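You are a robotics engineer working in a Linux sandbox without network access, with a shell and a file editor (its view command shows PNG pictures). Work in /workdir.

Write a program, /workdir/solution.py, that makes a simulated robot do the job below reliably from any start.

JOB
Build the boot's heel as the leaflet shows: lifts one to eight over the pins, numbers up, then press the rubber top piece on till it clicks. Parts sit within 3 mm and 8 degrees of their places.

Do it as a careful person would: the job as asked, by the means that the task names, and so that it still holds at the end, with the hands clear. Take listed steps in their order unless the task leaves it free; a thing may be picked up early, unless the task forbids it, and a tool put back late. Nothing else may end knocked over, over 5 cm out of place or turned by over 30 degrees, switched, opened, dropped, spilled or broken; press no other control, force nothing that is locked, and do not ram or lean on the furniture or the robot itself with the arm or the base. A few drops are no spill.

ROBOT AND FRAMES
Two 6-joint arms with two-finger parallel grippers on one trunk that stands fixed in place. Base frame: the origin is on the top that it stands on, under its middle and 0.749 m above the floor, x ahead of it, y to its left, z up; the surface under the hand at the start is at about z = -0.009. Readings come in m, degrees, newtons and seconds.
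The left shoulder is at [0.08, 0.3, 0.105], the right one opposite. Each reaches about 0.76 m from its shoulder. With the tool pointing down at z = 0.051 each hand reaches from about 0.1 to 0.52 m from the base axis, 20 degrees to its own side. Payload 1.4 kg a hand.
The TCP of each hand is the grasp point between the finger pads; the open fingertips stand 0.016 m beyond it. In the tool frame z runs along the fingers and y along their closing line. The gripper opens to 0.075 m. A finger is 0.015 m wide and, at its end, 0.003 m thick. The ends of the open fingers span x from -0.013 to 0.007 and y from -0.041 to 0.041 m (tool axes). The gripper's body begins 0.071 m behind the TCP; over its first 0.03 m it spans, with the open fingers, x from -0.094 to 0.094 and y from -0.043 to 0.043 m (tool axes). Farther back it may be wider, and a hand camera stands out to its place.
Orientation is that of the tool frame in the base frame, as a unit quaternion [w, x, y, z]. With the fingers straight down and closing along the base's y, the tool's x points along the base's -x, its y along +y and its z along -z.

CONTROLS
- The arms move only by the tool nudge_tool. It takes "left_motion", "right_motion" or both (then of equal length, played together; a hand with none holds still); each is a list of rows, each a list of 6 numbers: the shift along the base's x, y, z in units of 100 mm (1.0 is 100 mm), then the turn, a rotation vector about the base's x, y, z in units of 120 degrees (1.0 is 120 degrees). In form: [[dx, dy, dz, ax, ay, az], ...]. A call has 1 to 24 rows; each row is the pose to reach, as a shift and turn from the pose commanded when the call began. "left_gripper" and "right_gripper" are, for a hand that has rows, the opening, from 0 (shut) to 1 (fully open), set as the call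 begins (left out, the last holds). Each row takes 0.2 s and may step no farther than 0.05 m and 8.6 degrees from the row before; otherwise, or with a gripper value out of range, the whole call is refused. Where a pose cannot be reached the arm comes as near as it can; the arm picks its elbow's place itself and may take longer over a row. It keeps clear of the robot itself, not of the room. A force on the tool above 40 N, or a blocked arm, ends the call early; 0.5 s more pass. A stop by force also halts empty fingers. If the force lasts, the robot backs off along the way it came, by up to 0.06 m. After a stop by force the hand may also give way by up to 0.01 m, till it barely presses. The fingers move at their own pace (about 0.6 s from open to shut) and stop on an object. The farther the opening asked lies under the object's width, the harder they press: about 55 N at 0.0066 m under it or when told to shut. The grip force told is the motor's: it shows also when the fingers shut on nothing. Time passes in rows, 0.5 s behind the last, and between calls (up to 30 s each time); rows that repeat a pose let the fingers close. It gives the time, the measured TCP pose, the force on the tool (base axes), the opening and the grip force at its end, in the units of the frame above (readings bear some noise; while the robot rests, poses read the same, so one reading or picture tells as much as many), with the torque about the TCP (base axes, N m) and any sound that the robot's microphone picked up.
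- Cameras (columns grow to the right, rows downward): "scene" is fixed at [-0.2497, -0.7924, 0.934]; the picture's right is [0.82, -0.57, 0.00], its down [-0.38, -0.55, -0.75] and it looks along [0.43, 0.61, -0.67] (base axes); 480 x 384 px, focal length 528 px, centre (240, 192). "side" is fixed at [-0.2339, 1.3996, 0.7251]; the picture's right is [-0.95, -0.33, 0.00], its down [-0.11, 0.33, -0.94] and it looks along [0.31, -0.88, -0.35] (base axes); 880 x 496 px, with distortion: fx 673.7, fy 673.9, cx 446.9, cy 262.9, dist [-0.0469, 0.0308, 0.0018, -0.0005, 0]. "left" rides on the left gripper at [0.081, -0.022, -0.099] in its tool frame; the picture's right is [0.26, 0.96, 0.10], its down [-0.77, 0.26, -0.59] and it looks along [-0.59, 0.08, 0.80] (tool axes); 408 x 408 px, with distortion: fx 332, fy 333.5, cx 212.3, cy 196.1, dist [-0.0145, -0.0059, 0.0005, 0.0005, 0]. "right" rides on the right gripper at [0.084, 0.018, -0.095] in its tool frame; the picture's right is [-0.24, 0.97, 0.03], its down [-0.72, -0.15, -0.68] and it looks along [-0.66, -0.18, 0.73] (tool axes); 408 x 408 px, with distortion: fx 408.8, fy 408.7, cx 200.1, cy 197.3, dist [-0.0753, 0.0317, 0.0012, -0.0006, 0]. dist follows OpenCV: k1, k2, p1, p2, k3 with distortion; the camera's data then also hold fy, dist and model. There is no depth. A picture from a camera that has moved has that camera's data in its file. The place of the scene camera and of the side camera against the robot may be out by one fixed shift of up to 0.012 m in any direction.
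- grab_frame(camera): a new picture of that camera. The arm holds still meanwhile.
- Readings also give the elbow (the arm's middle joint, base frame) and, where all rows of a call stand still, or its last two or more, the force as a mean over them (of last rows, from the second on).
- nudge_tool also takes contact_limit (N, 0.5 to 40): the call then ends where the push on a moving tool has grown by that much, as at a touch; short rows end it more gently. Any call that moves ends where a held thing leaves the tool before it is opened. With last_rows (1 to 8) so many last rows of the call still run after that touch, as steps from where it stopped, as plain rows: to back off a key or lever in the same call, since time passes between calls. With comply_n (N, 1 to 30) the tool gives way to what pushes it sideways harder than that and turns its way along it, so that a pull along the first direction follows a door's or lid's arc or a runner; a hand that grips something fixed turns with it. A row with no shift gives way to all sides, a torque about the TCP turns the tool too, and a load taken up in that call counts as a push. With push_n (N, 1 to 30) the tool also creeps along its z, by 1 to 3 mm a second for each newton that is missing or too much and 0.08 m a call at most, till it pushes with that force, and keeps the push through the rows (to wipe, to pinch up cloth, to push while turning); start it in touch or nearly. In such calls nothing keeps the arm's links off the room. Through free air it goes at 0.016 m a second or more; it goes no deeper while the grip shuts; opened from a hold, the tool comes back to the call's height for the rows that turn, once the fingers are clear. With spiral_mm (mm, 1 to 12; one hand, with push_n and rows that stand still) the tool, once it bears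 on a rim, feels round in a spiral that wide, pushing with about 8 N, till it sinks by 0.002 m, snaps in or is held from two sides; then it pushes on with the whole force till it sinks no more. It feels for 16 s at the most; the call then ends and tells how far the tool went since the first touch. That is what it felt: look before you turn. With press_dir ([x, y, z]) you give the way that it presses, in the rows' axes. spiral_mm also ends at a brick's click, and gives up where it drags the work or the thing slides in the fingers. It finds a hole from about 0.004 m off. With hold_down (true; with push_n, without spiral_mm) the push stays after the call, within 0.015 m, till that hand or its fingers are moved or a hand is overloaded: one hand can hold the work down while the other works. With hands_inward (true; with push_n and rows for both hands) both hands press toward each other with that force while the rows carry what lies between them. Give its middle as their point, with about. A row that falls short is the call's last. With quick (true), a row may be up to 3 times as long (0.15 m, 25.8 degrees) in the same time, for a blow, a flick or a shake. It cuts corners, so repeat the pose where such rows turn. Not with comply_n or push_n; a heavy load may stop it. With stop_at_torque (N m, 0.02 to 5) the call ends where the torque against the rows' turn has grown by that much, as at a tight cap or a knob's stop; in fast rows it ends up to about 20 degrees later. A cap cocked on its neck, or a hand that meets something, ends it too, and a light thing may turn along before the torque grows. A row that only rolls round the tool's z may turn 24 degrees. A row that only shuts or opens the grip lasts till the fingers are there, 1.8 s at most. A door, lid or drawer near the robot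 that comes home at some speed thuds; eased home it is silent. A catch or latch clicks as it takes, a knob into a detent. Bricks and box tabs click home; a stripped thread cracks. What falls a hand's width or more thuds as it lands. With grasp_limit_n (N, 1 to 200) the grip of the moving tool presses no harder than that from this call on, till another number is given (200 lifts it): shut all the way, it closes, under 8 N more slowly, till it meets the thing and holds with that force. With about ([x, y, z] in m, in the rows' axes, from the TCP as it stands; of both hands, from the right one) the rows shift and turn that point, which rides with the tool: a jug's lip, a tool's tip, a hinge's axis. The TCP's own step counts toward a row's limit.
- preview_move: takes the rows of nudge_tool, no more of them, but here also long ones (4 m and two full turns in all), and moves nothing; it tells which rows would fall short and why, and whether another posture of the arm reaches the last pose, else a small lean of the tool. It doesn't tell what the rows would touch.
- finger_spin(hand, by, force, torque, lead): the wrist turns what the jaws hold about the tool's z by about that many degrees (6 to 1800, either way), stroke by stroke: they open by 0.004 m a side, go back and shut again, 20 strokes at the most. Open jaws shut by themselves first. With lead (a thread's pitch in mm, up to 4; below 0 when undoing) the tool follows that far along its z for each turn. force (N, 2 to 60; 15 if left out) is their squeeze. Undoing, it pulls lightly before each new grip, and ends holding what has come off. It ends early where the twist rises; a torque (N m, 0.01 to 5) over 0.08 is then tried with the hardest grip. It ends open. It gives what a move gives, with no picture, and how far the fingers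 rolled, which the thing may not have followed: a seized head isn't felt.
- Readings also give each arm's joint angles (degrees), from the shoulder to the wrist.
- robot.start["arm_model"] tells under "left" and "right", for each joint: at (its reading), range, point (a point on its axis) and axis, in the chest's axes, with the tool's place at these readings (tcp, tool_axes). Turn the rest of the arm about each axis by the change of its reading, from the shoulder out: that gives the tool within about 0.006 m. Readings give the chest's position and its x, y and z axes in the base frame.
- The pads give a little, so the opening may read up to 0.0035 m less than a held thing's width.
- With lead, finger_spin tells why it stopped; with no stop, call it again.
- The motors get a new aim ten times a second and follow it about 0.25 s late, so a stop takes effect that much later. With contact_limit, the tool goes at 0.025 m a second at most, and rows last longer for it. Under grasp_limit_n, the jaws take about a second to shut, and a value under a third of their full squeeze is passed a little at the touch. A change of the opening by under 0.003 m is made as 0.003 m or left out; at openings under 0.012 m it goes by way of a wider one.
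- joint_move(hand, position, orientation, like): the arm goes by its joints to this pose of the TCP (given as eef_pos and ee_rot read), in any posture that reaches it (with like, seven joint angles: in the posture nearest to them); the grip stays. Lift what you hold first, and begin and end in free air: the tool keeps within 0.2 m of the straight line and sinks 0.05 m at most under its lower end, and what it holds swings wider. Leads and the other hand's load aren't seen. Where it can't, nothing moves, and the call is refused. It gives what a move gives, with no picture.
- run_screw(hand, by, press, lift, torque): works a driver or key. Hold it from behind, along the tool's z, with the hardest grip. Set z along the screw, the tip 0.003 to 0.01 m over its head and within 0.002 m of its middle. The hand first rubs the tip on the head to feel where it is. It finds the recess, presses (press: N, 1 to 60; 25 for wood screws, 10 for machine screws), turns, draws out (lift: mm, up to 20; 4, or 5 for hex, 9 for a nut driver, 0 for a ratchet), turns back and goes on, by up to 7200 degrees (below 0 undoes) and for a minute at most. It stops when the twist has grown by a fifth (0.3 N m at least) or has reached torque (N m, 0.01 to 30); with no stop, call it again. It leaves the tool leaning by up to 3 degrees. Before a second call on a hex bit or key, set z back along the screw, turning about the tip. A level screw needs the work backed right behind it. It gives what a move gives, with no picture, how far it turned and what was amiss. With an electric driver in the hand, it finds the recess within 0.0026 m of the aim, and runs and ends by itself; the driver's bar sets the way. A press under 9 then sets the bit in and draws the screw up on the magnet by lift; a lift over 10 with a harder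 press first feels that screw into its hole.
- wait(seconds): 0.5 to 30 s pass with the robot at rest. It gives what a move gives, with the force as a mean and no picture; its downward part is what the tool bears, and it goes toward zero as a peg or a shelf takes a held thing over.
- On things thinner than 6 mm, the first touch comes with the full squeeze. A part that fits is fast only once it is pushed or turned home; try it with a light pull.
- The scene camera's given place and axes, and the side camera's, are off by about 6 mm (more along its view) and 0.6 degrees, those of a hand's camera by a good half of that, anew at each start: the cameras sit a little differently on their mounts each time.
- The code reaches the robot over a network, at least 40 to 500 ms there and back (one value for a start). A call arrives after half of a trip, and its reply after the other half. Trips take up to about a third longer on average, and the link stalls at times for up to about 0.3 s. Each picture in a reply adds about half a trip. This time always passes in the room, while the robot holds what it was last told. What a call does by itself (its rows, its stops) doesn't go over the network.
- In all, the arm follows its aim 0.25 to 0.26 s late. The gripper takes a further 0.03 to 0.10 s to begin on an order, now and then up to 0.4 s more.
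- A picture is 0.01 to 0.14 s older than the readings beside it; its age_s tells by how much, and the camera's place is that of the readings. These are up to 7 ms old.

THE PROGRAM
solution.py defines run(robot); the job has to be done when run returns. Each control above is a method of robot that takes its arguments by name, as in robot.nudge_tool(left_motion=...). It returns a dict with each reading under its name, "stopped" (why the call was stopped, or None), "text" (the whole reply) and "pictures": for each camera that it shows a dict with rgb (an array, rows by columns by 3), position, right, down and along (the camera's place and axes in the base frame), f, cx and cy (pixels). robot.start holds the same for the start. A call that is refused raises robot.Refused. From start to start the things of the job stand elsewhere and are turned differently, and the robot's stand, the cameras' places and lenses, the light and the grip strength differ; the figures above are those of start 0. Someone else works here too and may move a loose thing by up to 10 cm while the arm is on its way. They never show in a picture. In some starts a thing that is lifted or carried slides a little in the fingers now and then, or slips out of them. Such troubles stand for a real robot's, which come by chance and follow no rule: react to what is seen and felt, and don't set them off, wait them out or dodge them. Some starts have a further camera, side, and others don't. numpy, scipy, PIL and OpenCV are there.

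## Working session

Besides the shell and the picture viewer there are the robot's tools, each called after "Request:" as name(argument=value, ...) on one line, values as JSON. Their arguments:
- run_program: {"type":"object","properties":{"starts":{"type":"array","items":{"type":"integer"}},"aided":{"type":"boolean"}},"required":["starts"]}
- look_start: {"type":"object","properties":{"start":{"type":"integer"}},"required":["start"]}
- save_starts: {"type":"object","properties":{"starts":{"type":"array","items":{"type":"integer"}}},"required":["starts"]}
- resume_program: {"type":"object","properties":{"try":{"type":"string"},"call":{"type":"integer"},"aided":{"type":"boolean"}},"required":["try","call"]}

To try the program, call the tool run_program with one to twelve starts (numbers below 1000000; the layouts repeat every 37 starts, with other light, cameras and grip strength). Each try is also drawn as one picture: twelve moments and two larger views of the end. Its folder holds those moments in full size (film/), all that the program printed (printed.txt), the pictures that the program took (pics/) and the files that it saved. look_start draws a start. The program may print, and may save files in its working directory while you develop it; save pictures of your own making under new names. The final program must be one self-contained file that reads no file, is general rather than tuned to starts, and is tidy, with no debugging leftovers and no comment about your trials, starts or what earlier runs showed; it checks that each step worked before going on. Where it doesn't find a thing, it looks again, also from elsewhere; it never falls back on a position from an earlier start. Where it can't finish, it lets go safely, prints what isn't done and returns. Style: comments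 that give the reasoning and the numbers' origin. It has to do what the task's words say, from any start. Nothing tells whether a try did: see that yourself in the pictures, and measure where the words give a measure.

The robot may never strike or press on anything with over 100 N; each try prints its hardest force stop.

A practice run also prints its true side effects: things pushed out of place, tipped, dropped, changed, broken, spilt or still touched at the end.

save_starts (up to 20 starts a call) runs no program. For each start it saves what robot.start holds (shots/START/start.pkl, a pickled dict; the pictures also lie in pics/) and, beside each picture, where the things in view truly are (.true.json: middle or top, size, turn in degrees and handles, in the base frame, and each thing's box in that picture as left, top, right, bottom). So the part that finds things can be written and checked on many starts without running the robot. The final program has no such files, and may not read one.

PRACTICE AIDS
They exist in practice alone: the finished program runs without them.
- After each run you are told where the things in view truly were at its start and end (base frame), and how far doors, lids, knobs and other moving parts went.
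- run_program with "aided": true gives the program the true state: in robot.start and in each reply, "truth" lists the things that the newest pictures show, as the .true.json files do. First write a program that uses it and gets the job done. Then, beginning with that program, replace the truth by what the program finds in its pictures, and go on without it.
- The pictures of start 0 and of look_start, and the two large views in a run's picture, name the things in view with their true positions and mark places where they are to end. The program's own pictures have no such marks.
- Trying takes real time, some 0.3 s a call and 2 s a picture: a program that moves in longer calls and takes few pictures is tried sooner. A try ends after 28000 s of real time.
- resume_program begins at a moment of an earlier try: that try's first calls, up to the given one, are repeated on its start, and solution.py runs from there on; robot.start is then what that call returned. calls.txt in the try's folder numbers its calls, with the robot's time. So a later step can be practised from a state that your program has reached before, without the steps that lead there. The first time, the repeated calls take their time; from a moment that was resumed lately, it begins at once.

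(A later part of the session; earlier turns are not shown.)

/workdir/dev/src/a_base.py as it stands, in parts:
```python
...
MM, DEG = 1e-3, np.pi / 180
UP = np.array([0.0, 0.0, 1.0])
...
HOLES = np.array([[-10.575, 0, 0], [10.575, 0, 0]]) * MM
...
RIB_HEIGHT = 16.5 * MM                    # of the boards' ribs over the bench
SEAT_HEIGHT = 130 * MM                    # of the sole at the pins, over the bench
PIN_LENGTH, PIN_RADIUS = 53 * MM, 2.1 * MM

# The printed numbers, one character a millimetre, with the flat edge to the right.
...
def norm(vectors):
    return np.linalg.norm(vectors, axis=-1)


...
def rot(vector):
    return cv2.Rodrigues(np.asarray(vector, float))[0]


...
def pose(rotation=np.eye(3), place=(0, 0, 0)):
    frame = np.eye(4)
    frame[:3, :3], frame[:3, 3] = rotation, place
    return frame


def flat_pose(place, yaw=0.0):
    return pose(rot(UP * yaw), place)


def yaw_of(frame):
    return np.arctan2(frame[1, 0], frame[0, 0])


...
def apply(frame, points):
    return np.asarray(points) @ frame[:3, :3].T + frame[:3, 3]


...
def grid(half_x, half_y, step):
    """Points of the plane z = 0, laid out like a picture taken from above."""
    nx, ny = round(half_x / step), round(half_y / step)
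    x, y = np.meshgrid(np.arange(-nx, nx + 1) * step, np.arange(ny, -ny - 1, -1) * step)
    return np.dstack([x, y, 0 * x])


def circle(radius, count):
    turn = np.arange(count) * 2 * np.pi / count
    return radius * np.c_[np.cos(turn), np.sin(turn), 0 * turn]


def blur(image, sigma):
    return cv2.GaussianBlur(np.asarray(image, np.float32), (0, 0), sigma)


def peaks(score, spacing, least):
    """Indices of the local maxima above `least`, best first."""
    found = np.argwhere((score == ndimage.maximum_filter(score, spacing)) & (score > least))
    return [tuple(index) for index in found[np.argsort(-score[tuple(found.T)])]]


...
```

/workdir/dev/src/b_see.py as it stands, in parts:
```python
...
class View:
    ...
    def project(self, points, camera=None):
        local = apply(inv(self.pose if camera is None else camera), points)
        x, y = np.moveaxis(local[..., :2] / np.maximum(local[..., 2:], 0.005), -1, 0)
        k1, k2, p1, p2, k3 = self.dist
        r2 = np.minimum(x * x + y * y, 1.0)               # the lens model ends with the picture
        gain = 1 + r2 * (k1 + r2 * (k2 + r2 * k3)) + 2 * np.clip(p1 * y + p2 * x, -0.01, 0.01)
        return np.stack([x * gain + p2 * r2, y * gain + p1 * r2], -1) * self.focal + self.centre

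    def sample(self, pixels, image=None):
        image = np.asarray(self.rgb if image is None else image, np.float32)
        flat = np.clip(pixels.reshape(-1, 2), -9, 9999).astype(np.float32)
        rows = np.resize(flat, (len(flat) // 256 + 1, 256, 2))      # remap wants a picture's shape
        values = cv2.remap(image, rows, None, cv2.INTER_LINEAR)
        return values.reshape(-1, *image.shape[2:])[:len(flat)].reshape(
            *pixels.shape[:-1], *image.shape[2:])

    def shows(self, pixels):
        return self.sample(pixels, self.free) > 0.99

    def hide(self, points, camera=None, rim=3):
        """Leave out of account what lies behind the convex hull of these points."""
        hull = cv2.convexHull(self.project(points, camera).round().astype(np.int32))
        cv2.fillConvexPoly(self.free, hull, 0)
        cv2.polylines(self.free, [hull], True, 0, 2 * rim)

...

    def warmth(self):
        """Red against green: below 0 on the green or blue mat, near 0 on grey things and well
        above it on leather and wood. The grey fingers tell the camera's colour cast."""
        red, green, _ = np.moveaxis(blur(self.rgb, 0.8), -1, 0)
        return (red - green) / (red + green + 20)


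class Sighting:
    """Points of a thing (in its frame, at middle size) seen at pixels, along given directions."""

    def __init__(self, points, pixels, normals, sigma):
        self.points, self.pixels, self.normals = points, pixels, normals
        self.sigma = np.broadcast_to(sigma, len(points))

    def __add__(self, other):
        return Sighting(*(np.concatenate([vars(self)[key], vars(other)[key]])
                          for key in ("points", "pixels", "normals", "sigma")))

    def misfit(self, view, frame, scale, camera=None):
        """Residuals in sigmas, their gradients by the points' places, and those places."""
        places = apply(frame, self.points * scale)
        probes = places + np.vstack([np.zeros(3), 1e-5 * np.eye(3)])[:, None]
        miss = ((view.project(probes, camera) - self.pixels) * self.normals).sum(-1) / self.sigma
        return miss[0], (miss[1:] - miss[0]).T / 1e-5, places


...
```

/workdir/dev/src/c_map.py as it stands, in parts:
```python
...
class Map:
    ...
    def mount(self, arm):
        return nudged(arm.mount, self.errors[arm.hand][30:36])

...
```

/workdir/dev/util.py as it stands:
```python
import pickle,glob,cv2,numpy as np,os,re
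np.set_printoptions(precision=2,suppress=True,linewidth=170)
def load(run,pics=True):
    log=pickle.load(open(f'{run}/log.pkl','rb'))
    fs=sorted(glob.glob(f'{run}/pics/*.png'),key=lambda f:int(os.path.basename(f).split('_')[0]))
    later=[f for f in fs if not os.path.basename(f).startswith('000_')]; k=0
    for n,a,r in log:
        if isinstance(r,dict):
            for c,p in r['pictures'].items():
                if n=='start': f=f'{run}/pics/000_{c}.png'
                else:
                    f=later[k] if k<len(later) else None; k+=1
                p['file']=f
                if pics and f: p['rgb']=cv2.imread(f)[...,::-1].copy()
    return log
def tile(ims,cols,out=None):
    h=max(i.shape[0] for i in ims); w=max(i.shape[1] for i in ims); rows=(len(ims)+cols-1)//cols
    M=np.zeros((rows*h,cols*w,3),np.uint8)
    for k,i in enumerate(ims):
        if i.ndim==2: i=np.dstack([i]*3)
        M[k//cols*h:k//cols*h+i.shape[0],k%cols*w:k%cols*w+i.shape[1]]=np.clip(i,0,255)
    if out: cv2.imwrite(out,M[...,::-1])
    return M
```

View /tmp/m1.png

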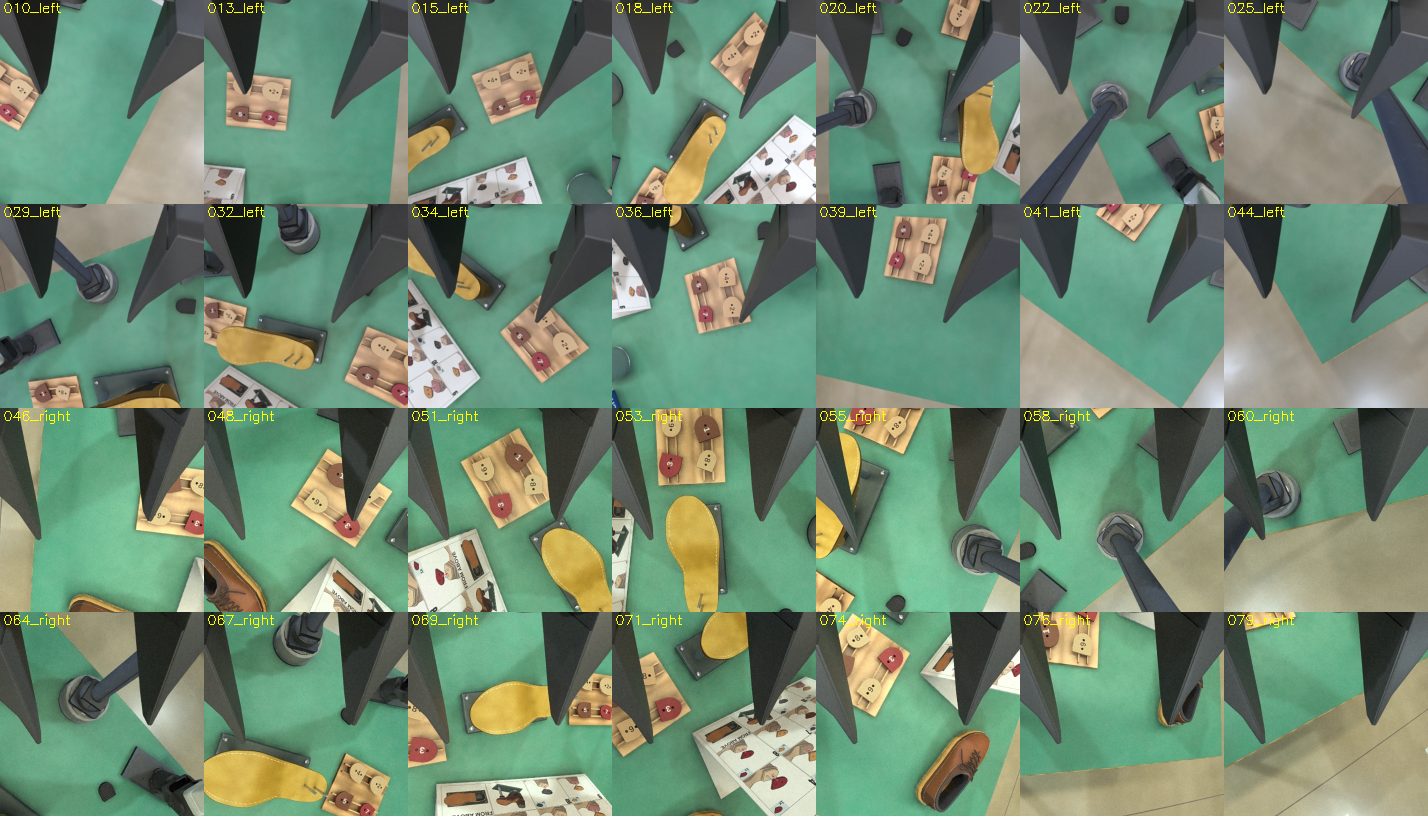

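View /tmp/m2.png

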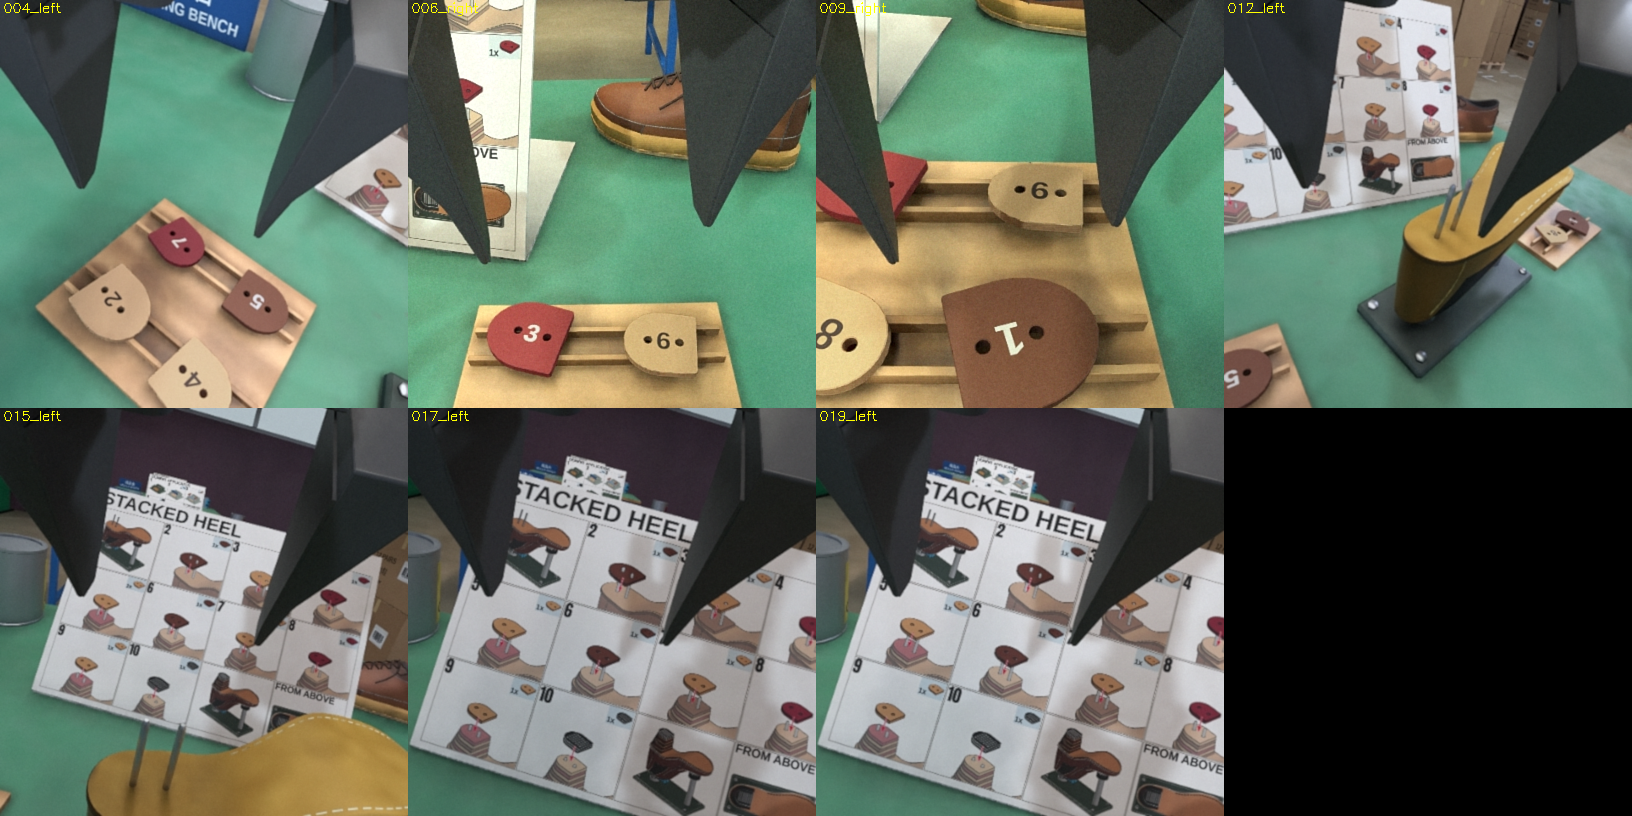

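```bash
cd /workdir/dev && export OMP_NUM_THREADS=1 && cat > /tmp/t.py <<'E'
import sys; sys.path.insert(0,'/workdir/dev')
from off1 import *
ims=[]
for s in(0,3,7,14,20,21,26,28):
    M,arms,things=pickle.load(open(f'/tmp/map{s}.pkl','rb'))
    c=np.mean([t.frame[:3,3] for t in things.values()],0); c[2]=M.bench+0.135
    P=apply(flat_pose(c),grid(0.17,0.22,1*MM)); acc=0;w=0
    for v in M.views:
        px=v.project(P); ok=v.shows(px)[...,None]; acc=acc+v.sample(px)*ok; w=w+ok
    ims.append(acc/np.maximum(w,1)); print(s,c*1000)
tile(ims,4,'/tmp/o.png')
E
python3 /tmp/t.py
```

```text
0 [308.72 -27.85 122.3 ]
3 [333.37  40.45 128.19]
7 [262.34 150.48 125.24]
14 [ 273.67 -125.52  129.45]
20 [258.66  14.73 128.13]
21 [273.6  158.4  118.64]
26 [ 287.94 -275.06  129.52]
28 [ 390.52 -287.58  123.64]
```

View /tmp/o.png

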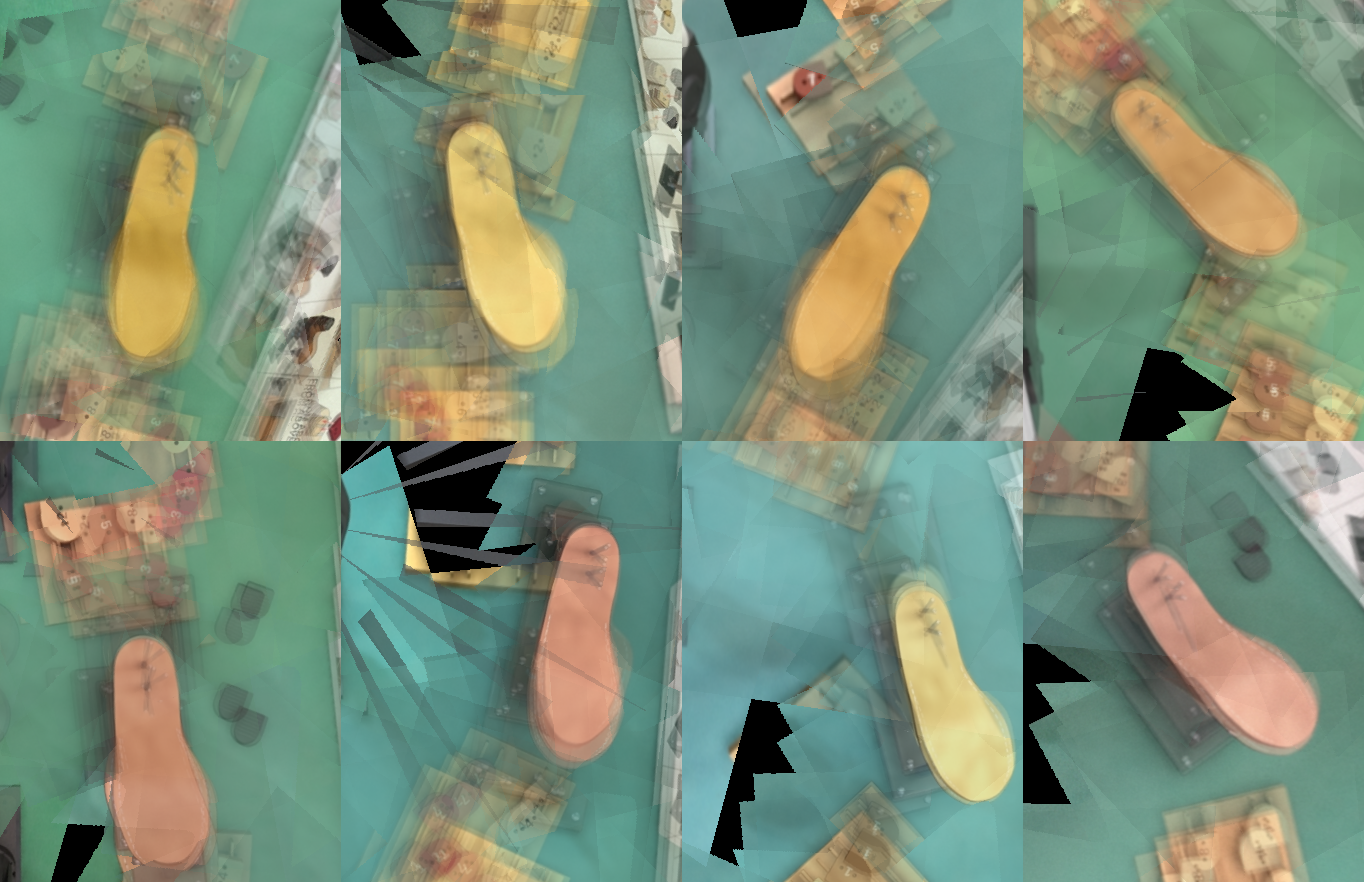

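```bash
cd /workdir/dev && export OMP_NUM_THREADS=1 && python3 - <<'E'
import re
a=open('src/a_base.py').read()
a=a.replace('''SEAT_HEIGHT = 130 * MM                    # of the sole at the pins, over the bench
PIN_LENGTH, PIN_RADIUS = 53 * MM, 2.1 * MM
''','''SEAT_HEIGHT = 133 * MM                    # of the sole at the pins, over the bench
PIN_LENGTH, PIN_RADIUS = 53 * MM, 2.1 * MM
SOLE = np.array([[-38, 0], [-32, -18], [-15, -31], [60, -33], [100, -35], [140, -31], [175, -16],
                 [191, 12], [178, 45], [145, 61], [110, 56], [75, 41], [50, 33], [-5, 31],
                 [-28, 21]]) * MM
LEAFLET_SIZE, LEAFLET_LEAN = (0.41, 0.30), 30 * DEG
''')
open('src/a_base.py','w').write(a)
b=open('src/b_see.py').read()
i=b.index('\n    def warmth'); j=b.index('\n\nclass Sighting')
b=b[:i]+b[j:]
b=b.rstrip('\n')+'''


def match_shape(views, cue, centre, reach, step, inside, outside):
    """The level frame near `centre` at which cue(rgb) is high at the inside points and low at
    the outside points in all views. The points lie on a few heights."""
    places = centre + grid(reach, reach, step)
    points = np.vstack([inside, outside])
    weights = np.r_[np.full(len(inside), 1 / len(inside)), np.full(len(outside), -1 / len(outside))]
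    cues = [cue(view.rgb.astype(np.float32)) for view in views]
    layers = {}
    for height in np.unique(points[:, 2]):
        pixels = [view.project(places + UP * height) for view in views]
        shown = np.array([view.shows(spots) for view, spots in zip(views, pixels)])
        values = np.array([view.sample(*pair) for view, pair in zip(views, zip(pixels, cues))])
        layers[height] = ((values - 0.4) * shown).sum(0) / (shown.sum(0) + 0.3)
    half, best = int(norm(points[:, :2]).max() / step) + 1, (-1, None)
    for yaw in np.arange(0, 360, 3) * DEG:
        columns, rows = (half + (points @ rot(UP * yaw).T)[:, :2] / [step, -step]).round().astype(int).T
        score = 0
        for height, layer in layers.items():
            kernel = np.zeros((2 * half + 1, 2 * half + 1))
            np.add.at(kernel, (rows, columns), weights * (points[:, 2] == height))
            score = score + cv2.filter2D(layer, -1, kernel, borderType=cv2.BORDER_CONSTANT)
        if score.max() > best[0]:
            best = score.max(), flat_pose(places.reshape(-1, 3)[score.argmax()], yaw)
    return best


def find_sole(views, centre):
    """The heel's frame, roughly: only at the sole's height do all views agree on its outline.
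    The sole is far redder than it is blue, unlike the mat and the stand."""
    def warm(rgb):
        return np.clip((rgb[..., 0] - rgb[..., 2]) / (rgb[..., 0] + rgb[..., 2] + 20) / 0.15, 0, 1)
    points = (grid(0.135, 0.07, 4 * MM) + [0.075, 0.013, 0]).reshape(-1, 3)
    depth = np.array([cv2.pointPolygonTest(np.float32(SOLE / MM), point[:2] / MM, True)
                      for point in points])
    return match_shape(views, warm, centre, 0.3, 3 * MM, points[depth > 0],
                       points[(depth < 0) & (depth > -14)])


def find_leaflet(views, bench):
    """The frame at the middle of the white leaflet's foot, with x the way that it leans."""
    def white(rgb):
        return np.clip((rgb.min(2) / (rgb.max(2) + 1) - 0.75) / 0.15, 0, 1) * (rgb.max(2) > 110)
    (width, length), slope = LEAFLET_SIZE, np.tan(LEAFLET_LEAN)
    heights = np.linspace(0, 0.8 * length * np.cos(LEAFLET_LEAN), 4) + 0.015
    across = np.linspace(-0.47, 0.47, 21) * width
    beside = [[z * slope, side * 0.55 * width, z] for z in heights for side in (-1, 1)]
    return match_shape(views, white, np.array([0.45, 0, bench]), 0.65, 10 * MM,
                       np.array([[z * slope, y, z] for z in heights for y in across]),
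                       np.array(beside + [[-0.025, y, heights[0]] for y in across]))


def find_black_spots(view, plane, reach):
    """Places in the plane where something black of the top piece's size lies, with the contrast."""
    places = apply(plane, grid(reach, reach, 2 * MM))
    pixels = view.project(places)
    shown = view.shows(pixels)
    light = np.log(view.sample(pixels).max(-1) + 15)

    def ring(image, radius):
        return [np.roll(image, step, (0, 1)) for step in circle(radius, 16)[:, :2].round().astype(int)]
    core = np.percentile(ring(np.where(shown, light, 6), 7) + ring(light, 3), 85, axis=0)
    darker = blur(np.clip(np.percentile(ring(light * shown, 16), 20, axis=0) - core, 0, 1), 1.5)
    return [(places[index], darker[index]) for index in peaks(darker, 15, 0.25)]

'''
open('src/b_see.py','w').write(b)
E
cat > /tmp/t.py <<'E'
import sys; sys.path.insert(0,'/workdir/dev')
from off1 import *
ims=[]
for s in(0,3,7,14,20,21,26,28):
    M,arms,things=pickle.load(open(f'/tmp/map{s}.pkl','rb'))
    T={t['name']:t for t in json.load(open(f'/workdir/shots/{s}/pics/000_scene.true.json'))['things']}
    c=np.mean([t.frame[:3,3] for t in things.values()],0); c[2]=M.bench+0.135
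    t0=time.time(); sc,F=find_sole(M.views,c); t1=time.time(); sl,L=find_leaflet(M.views,M.bench); t2=time.time()
    sp=[]
    for v in M.views:
        z=M.bench+0.006; cc=v.pose[:3,3]+v.pose[:3,2]*(z-v.pose[2,3])/v.pose[2,2]
        sp+=find_black_spots(v,flat_pose(cc),0.3)
    print(s,'sole %.2f'%sc,F[:3,3]*1000,round(yaw_of(F)/DEG),'leaf %.2f'%sl,(apply(L,[0.095,0,0])-T['heel leaflet']['centre'])[:2]*1000,round(yaw_of(L)/DEG-90-T['heel leaflet']['yaw']),T['heel leaflet']['size'],'t %.1f %.1f %.1f'%(t1-t0,t2-t1,time.time()-t2))
    print('    ',[(*((p-T['rubber top piece']['centre'])[:2]*1000).round().astype(int).tolist(),round(float(d),2)) for p,d in sp] if 'rubber top piece' in T else sp)
    P=apply(F,grid(0.14,0.07,0.7*MM)+[0.07,0,0]); acc=0;w=0
    for v in M.views:
        px=v.project(P); ok=v.shows(px)[...,None]; acc=acc+v.sample(px)*ok; w=w+ok
    im=(acc/np.maximum(w,1)).astype(np.uint8)
    f=lambda p:(np.c_[100+p[:,0]/.7e-3,100-p[:,1]/.7e-3]).round().astype(np.int32)
    cv2.polylines(im,[f(SOLE)],True,(0,0,255)); [cv2.circle(im,tuple(map(int,p)),3,(0,0,255)) for p in f(HOLES)]; ims.append(im)
tile(ims,4,'/tmp/o.png')
E
python3 /tmp/t.py
```

```text
0 sole 0.63 [305.72  26.15 122.3 ] -102 leaf 0.64 [-11.21  -9.64] -1 [0.413, 0.189, 0.261] t 0.4 1.0 1.5
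     [(318, -383, 0.29), (315, -355, 0.29), (-7, 0, 0.72), (318, -356, 0.43), (429, -679, 0.46)]
3 sole 0.51 [297.37  94.45 128.19] -78 leaf 0.49 [ -5.17 -17.14] -2 [0.403, 0.185, 0.255] t 0.3 1.0 1.5
     [(-1, 5, 0.47), (2, 5, 0.43), (2, 5, 0.46)]
7 sole 0.65 [310.34 165.48 125.24] -126 leaf 0.66 [-18.33  -0.74] 3 [0.444, 0.204, 0.281] t 0.3 1.0 1.5
     [(-5, 0, 0.44), (98, -862, 0.51), (16, -698, 0.37), (248, -651, 0.42), (-3, -1, 0.45), (-4, 1, 0.47), (-63, -1013, 0.47), (184, -741, 0.36), (19, -674, 0.51), (-60, -1017, 0.41), (-51, -1010, 0.36)]
14 sole 0.62 [225.67 -29.52 129.45] -45 leaf 0.74 [3.18 5.18] 1 [0.427, 0.196, 0.27] t 0.3 1.0 1.4
     [(508, 226, 0.38), (640, 348, 0.34), (6, 2, 0.66), (7, 1, 0.66), (6, -2, 0.67), (507, 229, 0.36), (591, 384, 0.26)]
20 sole 0.57 [234.66  -3.27 128.13] -87 leaf 0.53 [-5.52  7.93] 1 [0.394, 0.181, 0.249] t 0.3 1.0 1.3
     [(0, 8, 0.52), (0, 6, 0.48), (2, 4, 0.52), (0, 3, 0.53), (1, 4, 0.51), (1, 4, 0.5), (0, 1, 0.53), (192, -107, 0.26), (314, -83, 0.33), (349, -505, 0.26)]Traceback (most recent call last):
  File "/tmp/t.py", line 13, in <module>
    print(s,'sole %.2f'%sc,F[:3,3]*1000,round(yaw_of(F)/DEG),'leaf %.2f'%sl,(apply(L,[0.095,0,0])-T['heel leaflet']['centre'])[:2]*1000,round(yaw_of(L)/DEG-90-T['heel leaflet']['yaw']),T['heel leaflet']['size'],'t %.1f %.1f %.1f'%(t1-t0,t2-t1,time.time()-t2))
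                                                                                                  ~^^^^^^^^^^^^^^^^
KeyError: 'heel leaflet'
```

View /tmp/o.png

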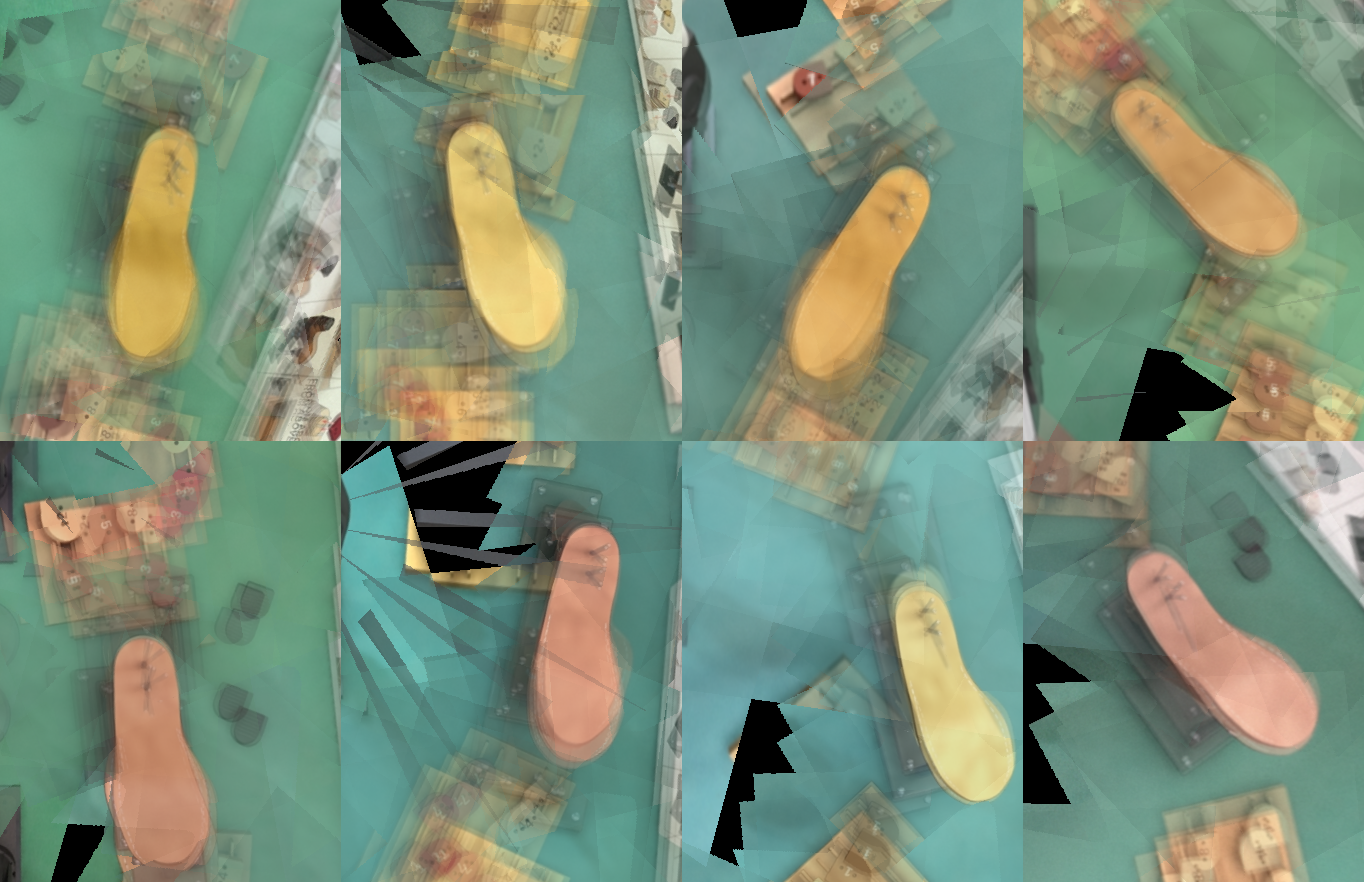

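```bash
cd /workdir/dev && export OMP_NUM_THREADS=1 && cat > /tmp/t2.py <<'E'
import sys; sys.path.insert(0,'/workdir/dev')
from off1 import *
ims=[]
for s,ids in((0,(3,4,22,25)),(20,(2,3,16,17)),(21,(1,2,17,18))):
    M,arms,things=pickle.load(open(f'/tmp/map{s}.pkl','rb'))
    for i in ids:
        v=M.views[i]; im=v.rgb.copy(); e=cv2.Canny(v.free*255,50,100)>0; im[e]=(255,255,0)
        for t,sg in v.sightings:
            for p in sg.pixels[::2]: cv2.circle(im,tuple(p.round().astype(int).tolist()),5,(0,0,255))
        ims.append(im[::-1,::-1])
tile(ims,4,'/tmp/o.png')
E
python3 /tmp/t2.py
```

```text
(no output)
```

View /tmp/o.png

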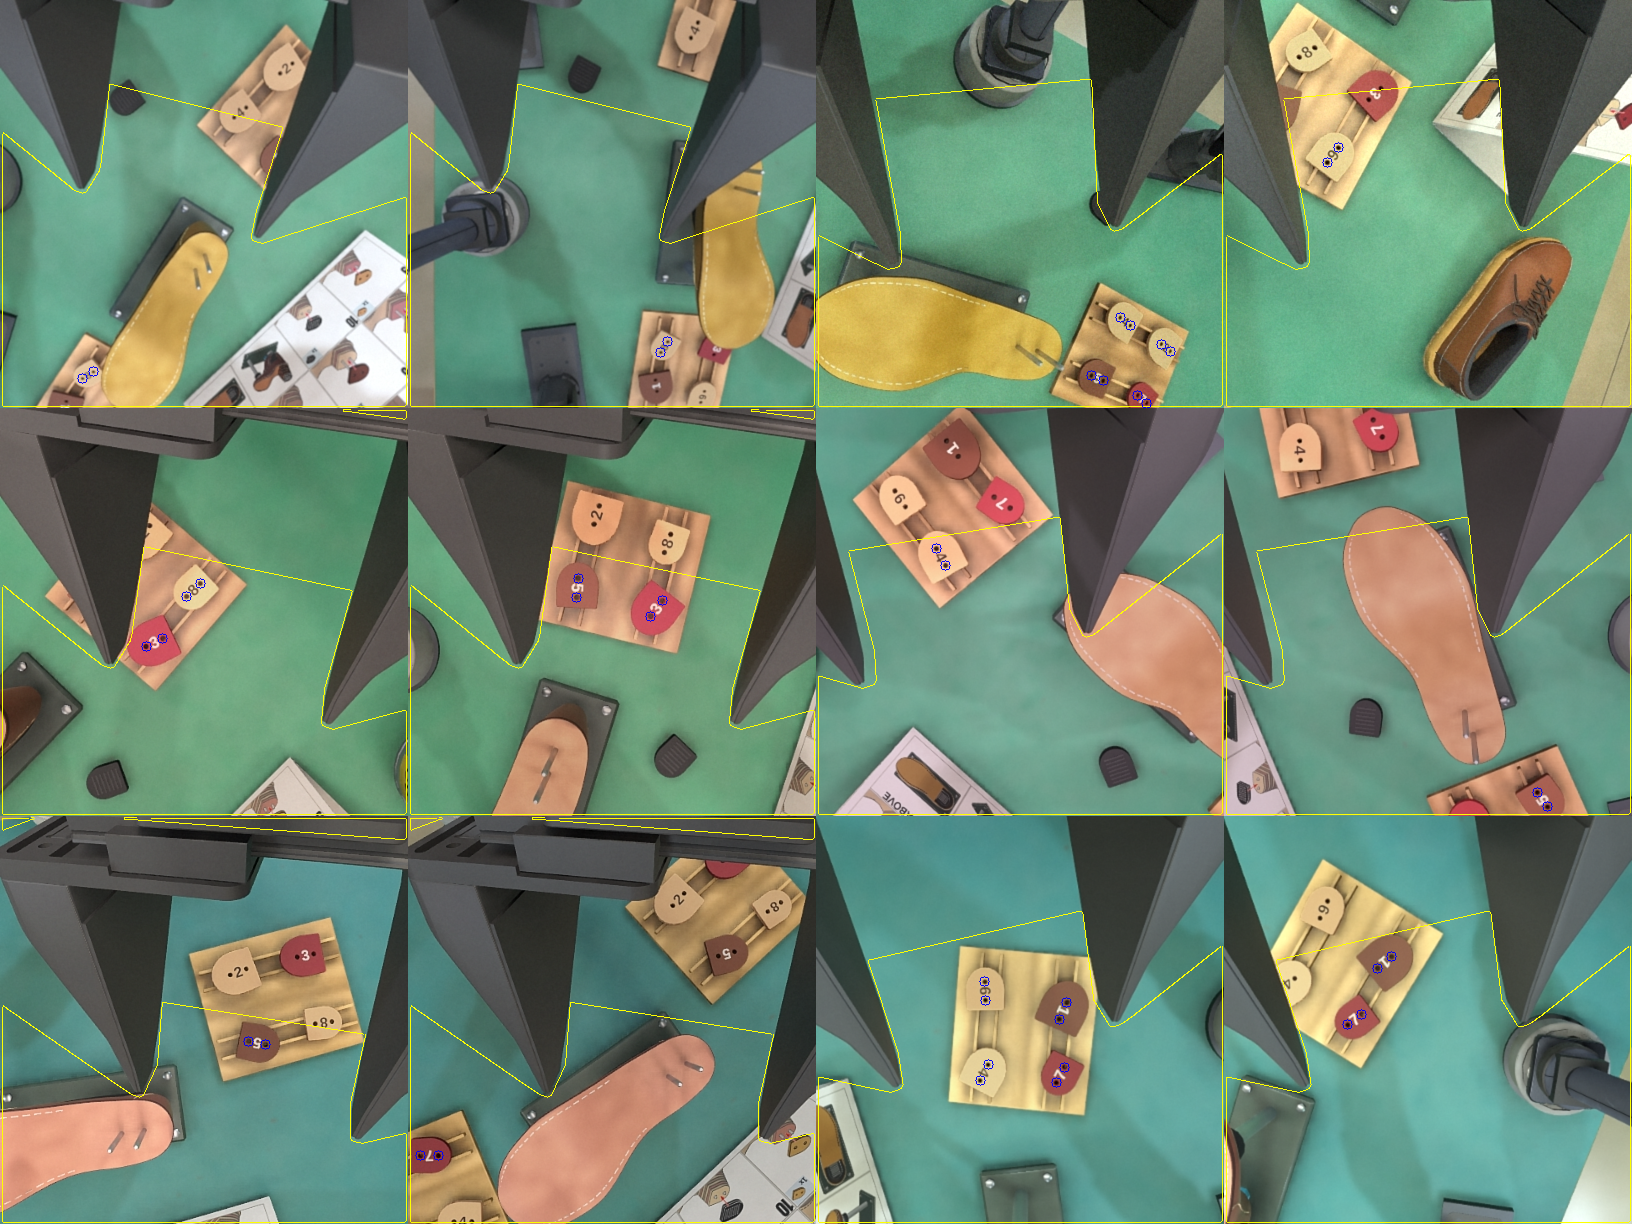

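```bash
cd /workdir/dev && export OMP_NUM_THREADS=1 && cat > /tmp/t2.py <<'E'
import sys; sys.path.insert(0,'/workdir/dev')
from off1 import *
D=[]
for s in(0,3,7,14,20,21,26,28):
    M,arms,things=pickle.load(open(f'/tmp/map{s}.pkl','rb'))
    for h in HANDS:
        V=[v for v in M.views if v.arm.hand==h]
        mat=np.percentile([v.rgb[...,1]-v.rgb[...,0].astype(np.float32) for v in V],85,0); lo,hi=np.percentile(mat,[8,70])
        D.append((V[0],M.mount(arms[h]),(blur(mat,1)<lo+0.45*(hi-lo)),np.median([v.rgb for v in V],0)))
F=np.array([[6,0,15],[6,3,15],[-7,0,15],[10,0,5],[10,4,5],[24,0,-52],[20,8,-52],[-48,0,-52],[-10,30,-50]],float)
G=np.array([-60,-75,-75.])
def mask(v,m,F,G):
    v.free[:]=1
    v.hide(np.array([[x,y,z] for x,z in((G[0],G[1]),(-10,G[2]),(-40,-160)) for y in(-90,0,90)])*MM,m,1)
    for side in(-1,1): v.hide((F*MM+[0,v.width/2,0])*[1,side,1],m,1)
    return v.free==0
def cost(F,G):
    c=0
    for v,m,h,_ in D:
        k=mask(v,m,F,G); c+=4*np.count_nonzero(h&~k)+np.count_nonzero(k&~h)
    return c/len(D)
free=np.ones_like(F); free[F[:,1]==0,1]=0; free[:,2]=0; free[8,2]=1; free[:3]=0
best=cost(F,G); rng=np.random.default_rng(0); print(best)
for it in range(5000):
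    F2=F+free*rng.normal(size=F.shape)*(rng.random(F.shape)<0.15)*2; G2=G+rng.normal(size=3)*(rng.random(3)<0.15)*2*[0,1,1]
    c=cost(F2,G2)
    if c<best: best,F,G=c,F2,G2
print(best,F.round(1).tolist(),G)
ims=[]
for v,m,h,med in D:
    im=med.astype(np.uint8); im[cv2.Canny(mask(v,m,F,G).astype(np.uint8)*255,50,100)>0]=(255,255,0); ims.append(cv2.resize(im[::-1,::-1],None,fx=.6,fy=.6,interpolation=cv2.INTER_AREA))
tile(ims,6,'/tmp/o.png')
E
python3 /tmp/t2.py
```

```text
33704.5625
10752.0625 [[6.0, 0.0, 15.0], [6.0, 3.0, 15.0], [-7.0, 0.0, 15.0], [4.6, 0.0, 5.0], [-3.7, -0.5, 5.0], [22.9, 0.0, -52.0], [14.3, 11.7, -52.0], [-53.9, 0.0, -52.0], [5.4, 28.2, -73.8]] [-60.   -83.4  -59.01]
```

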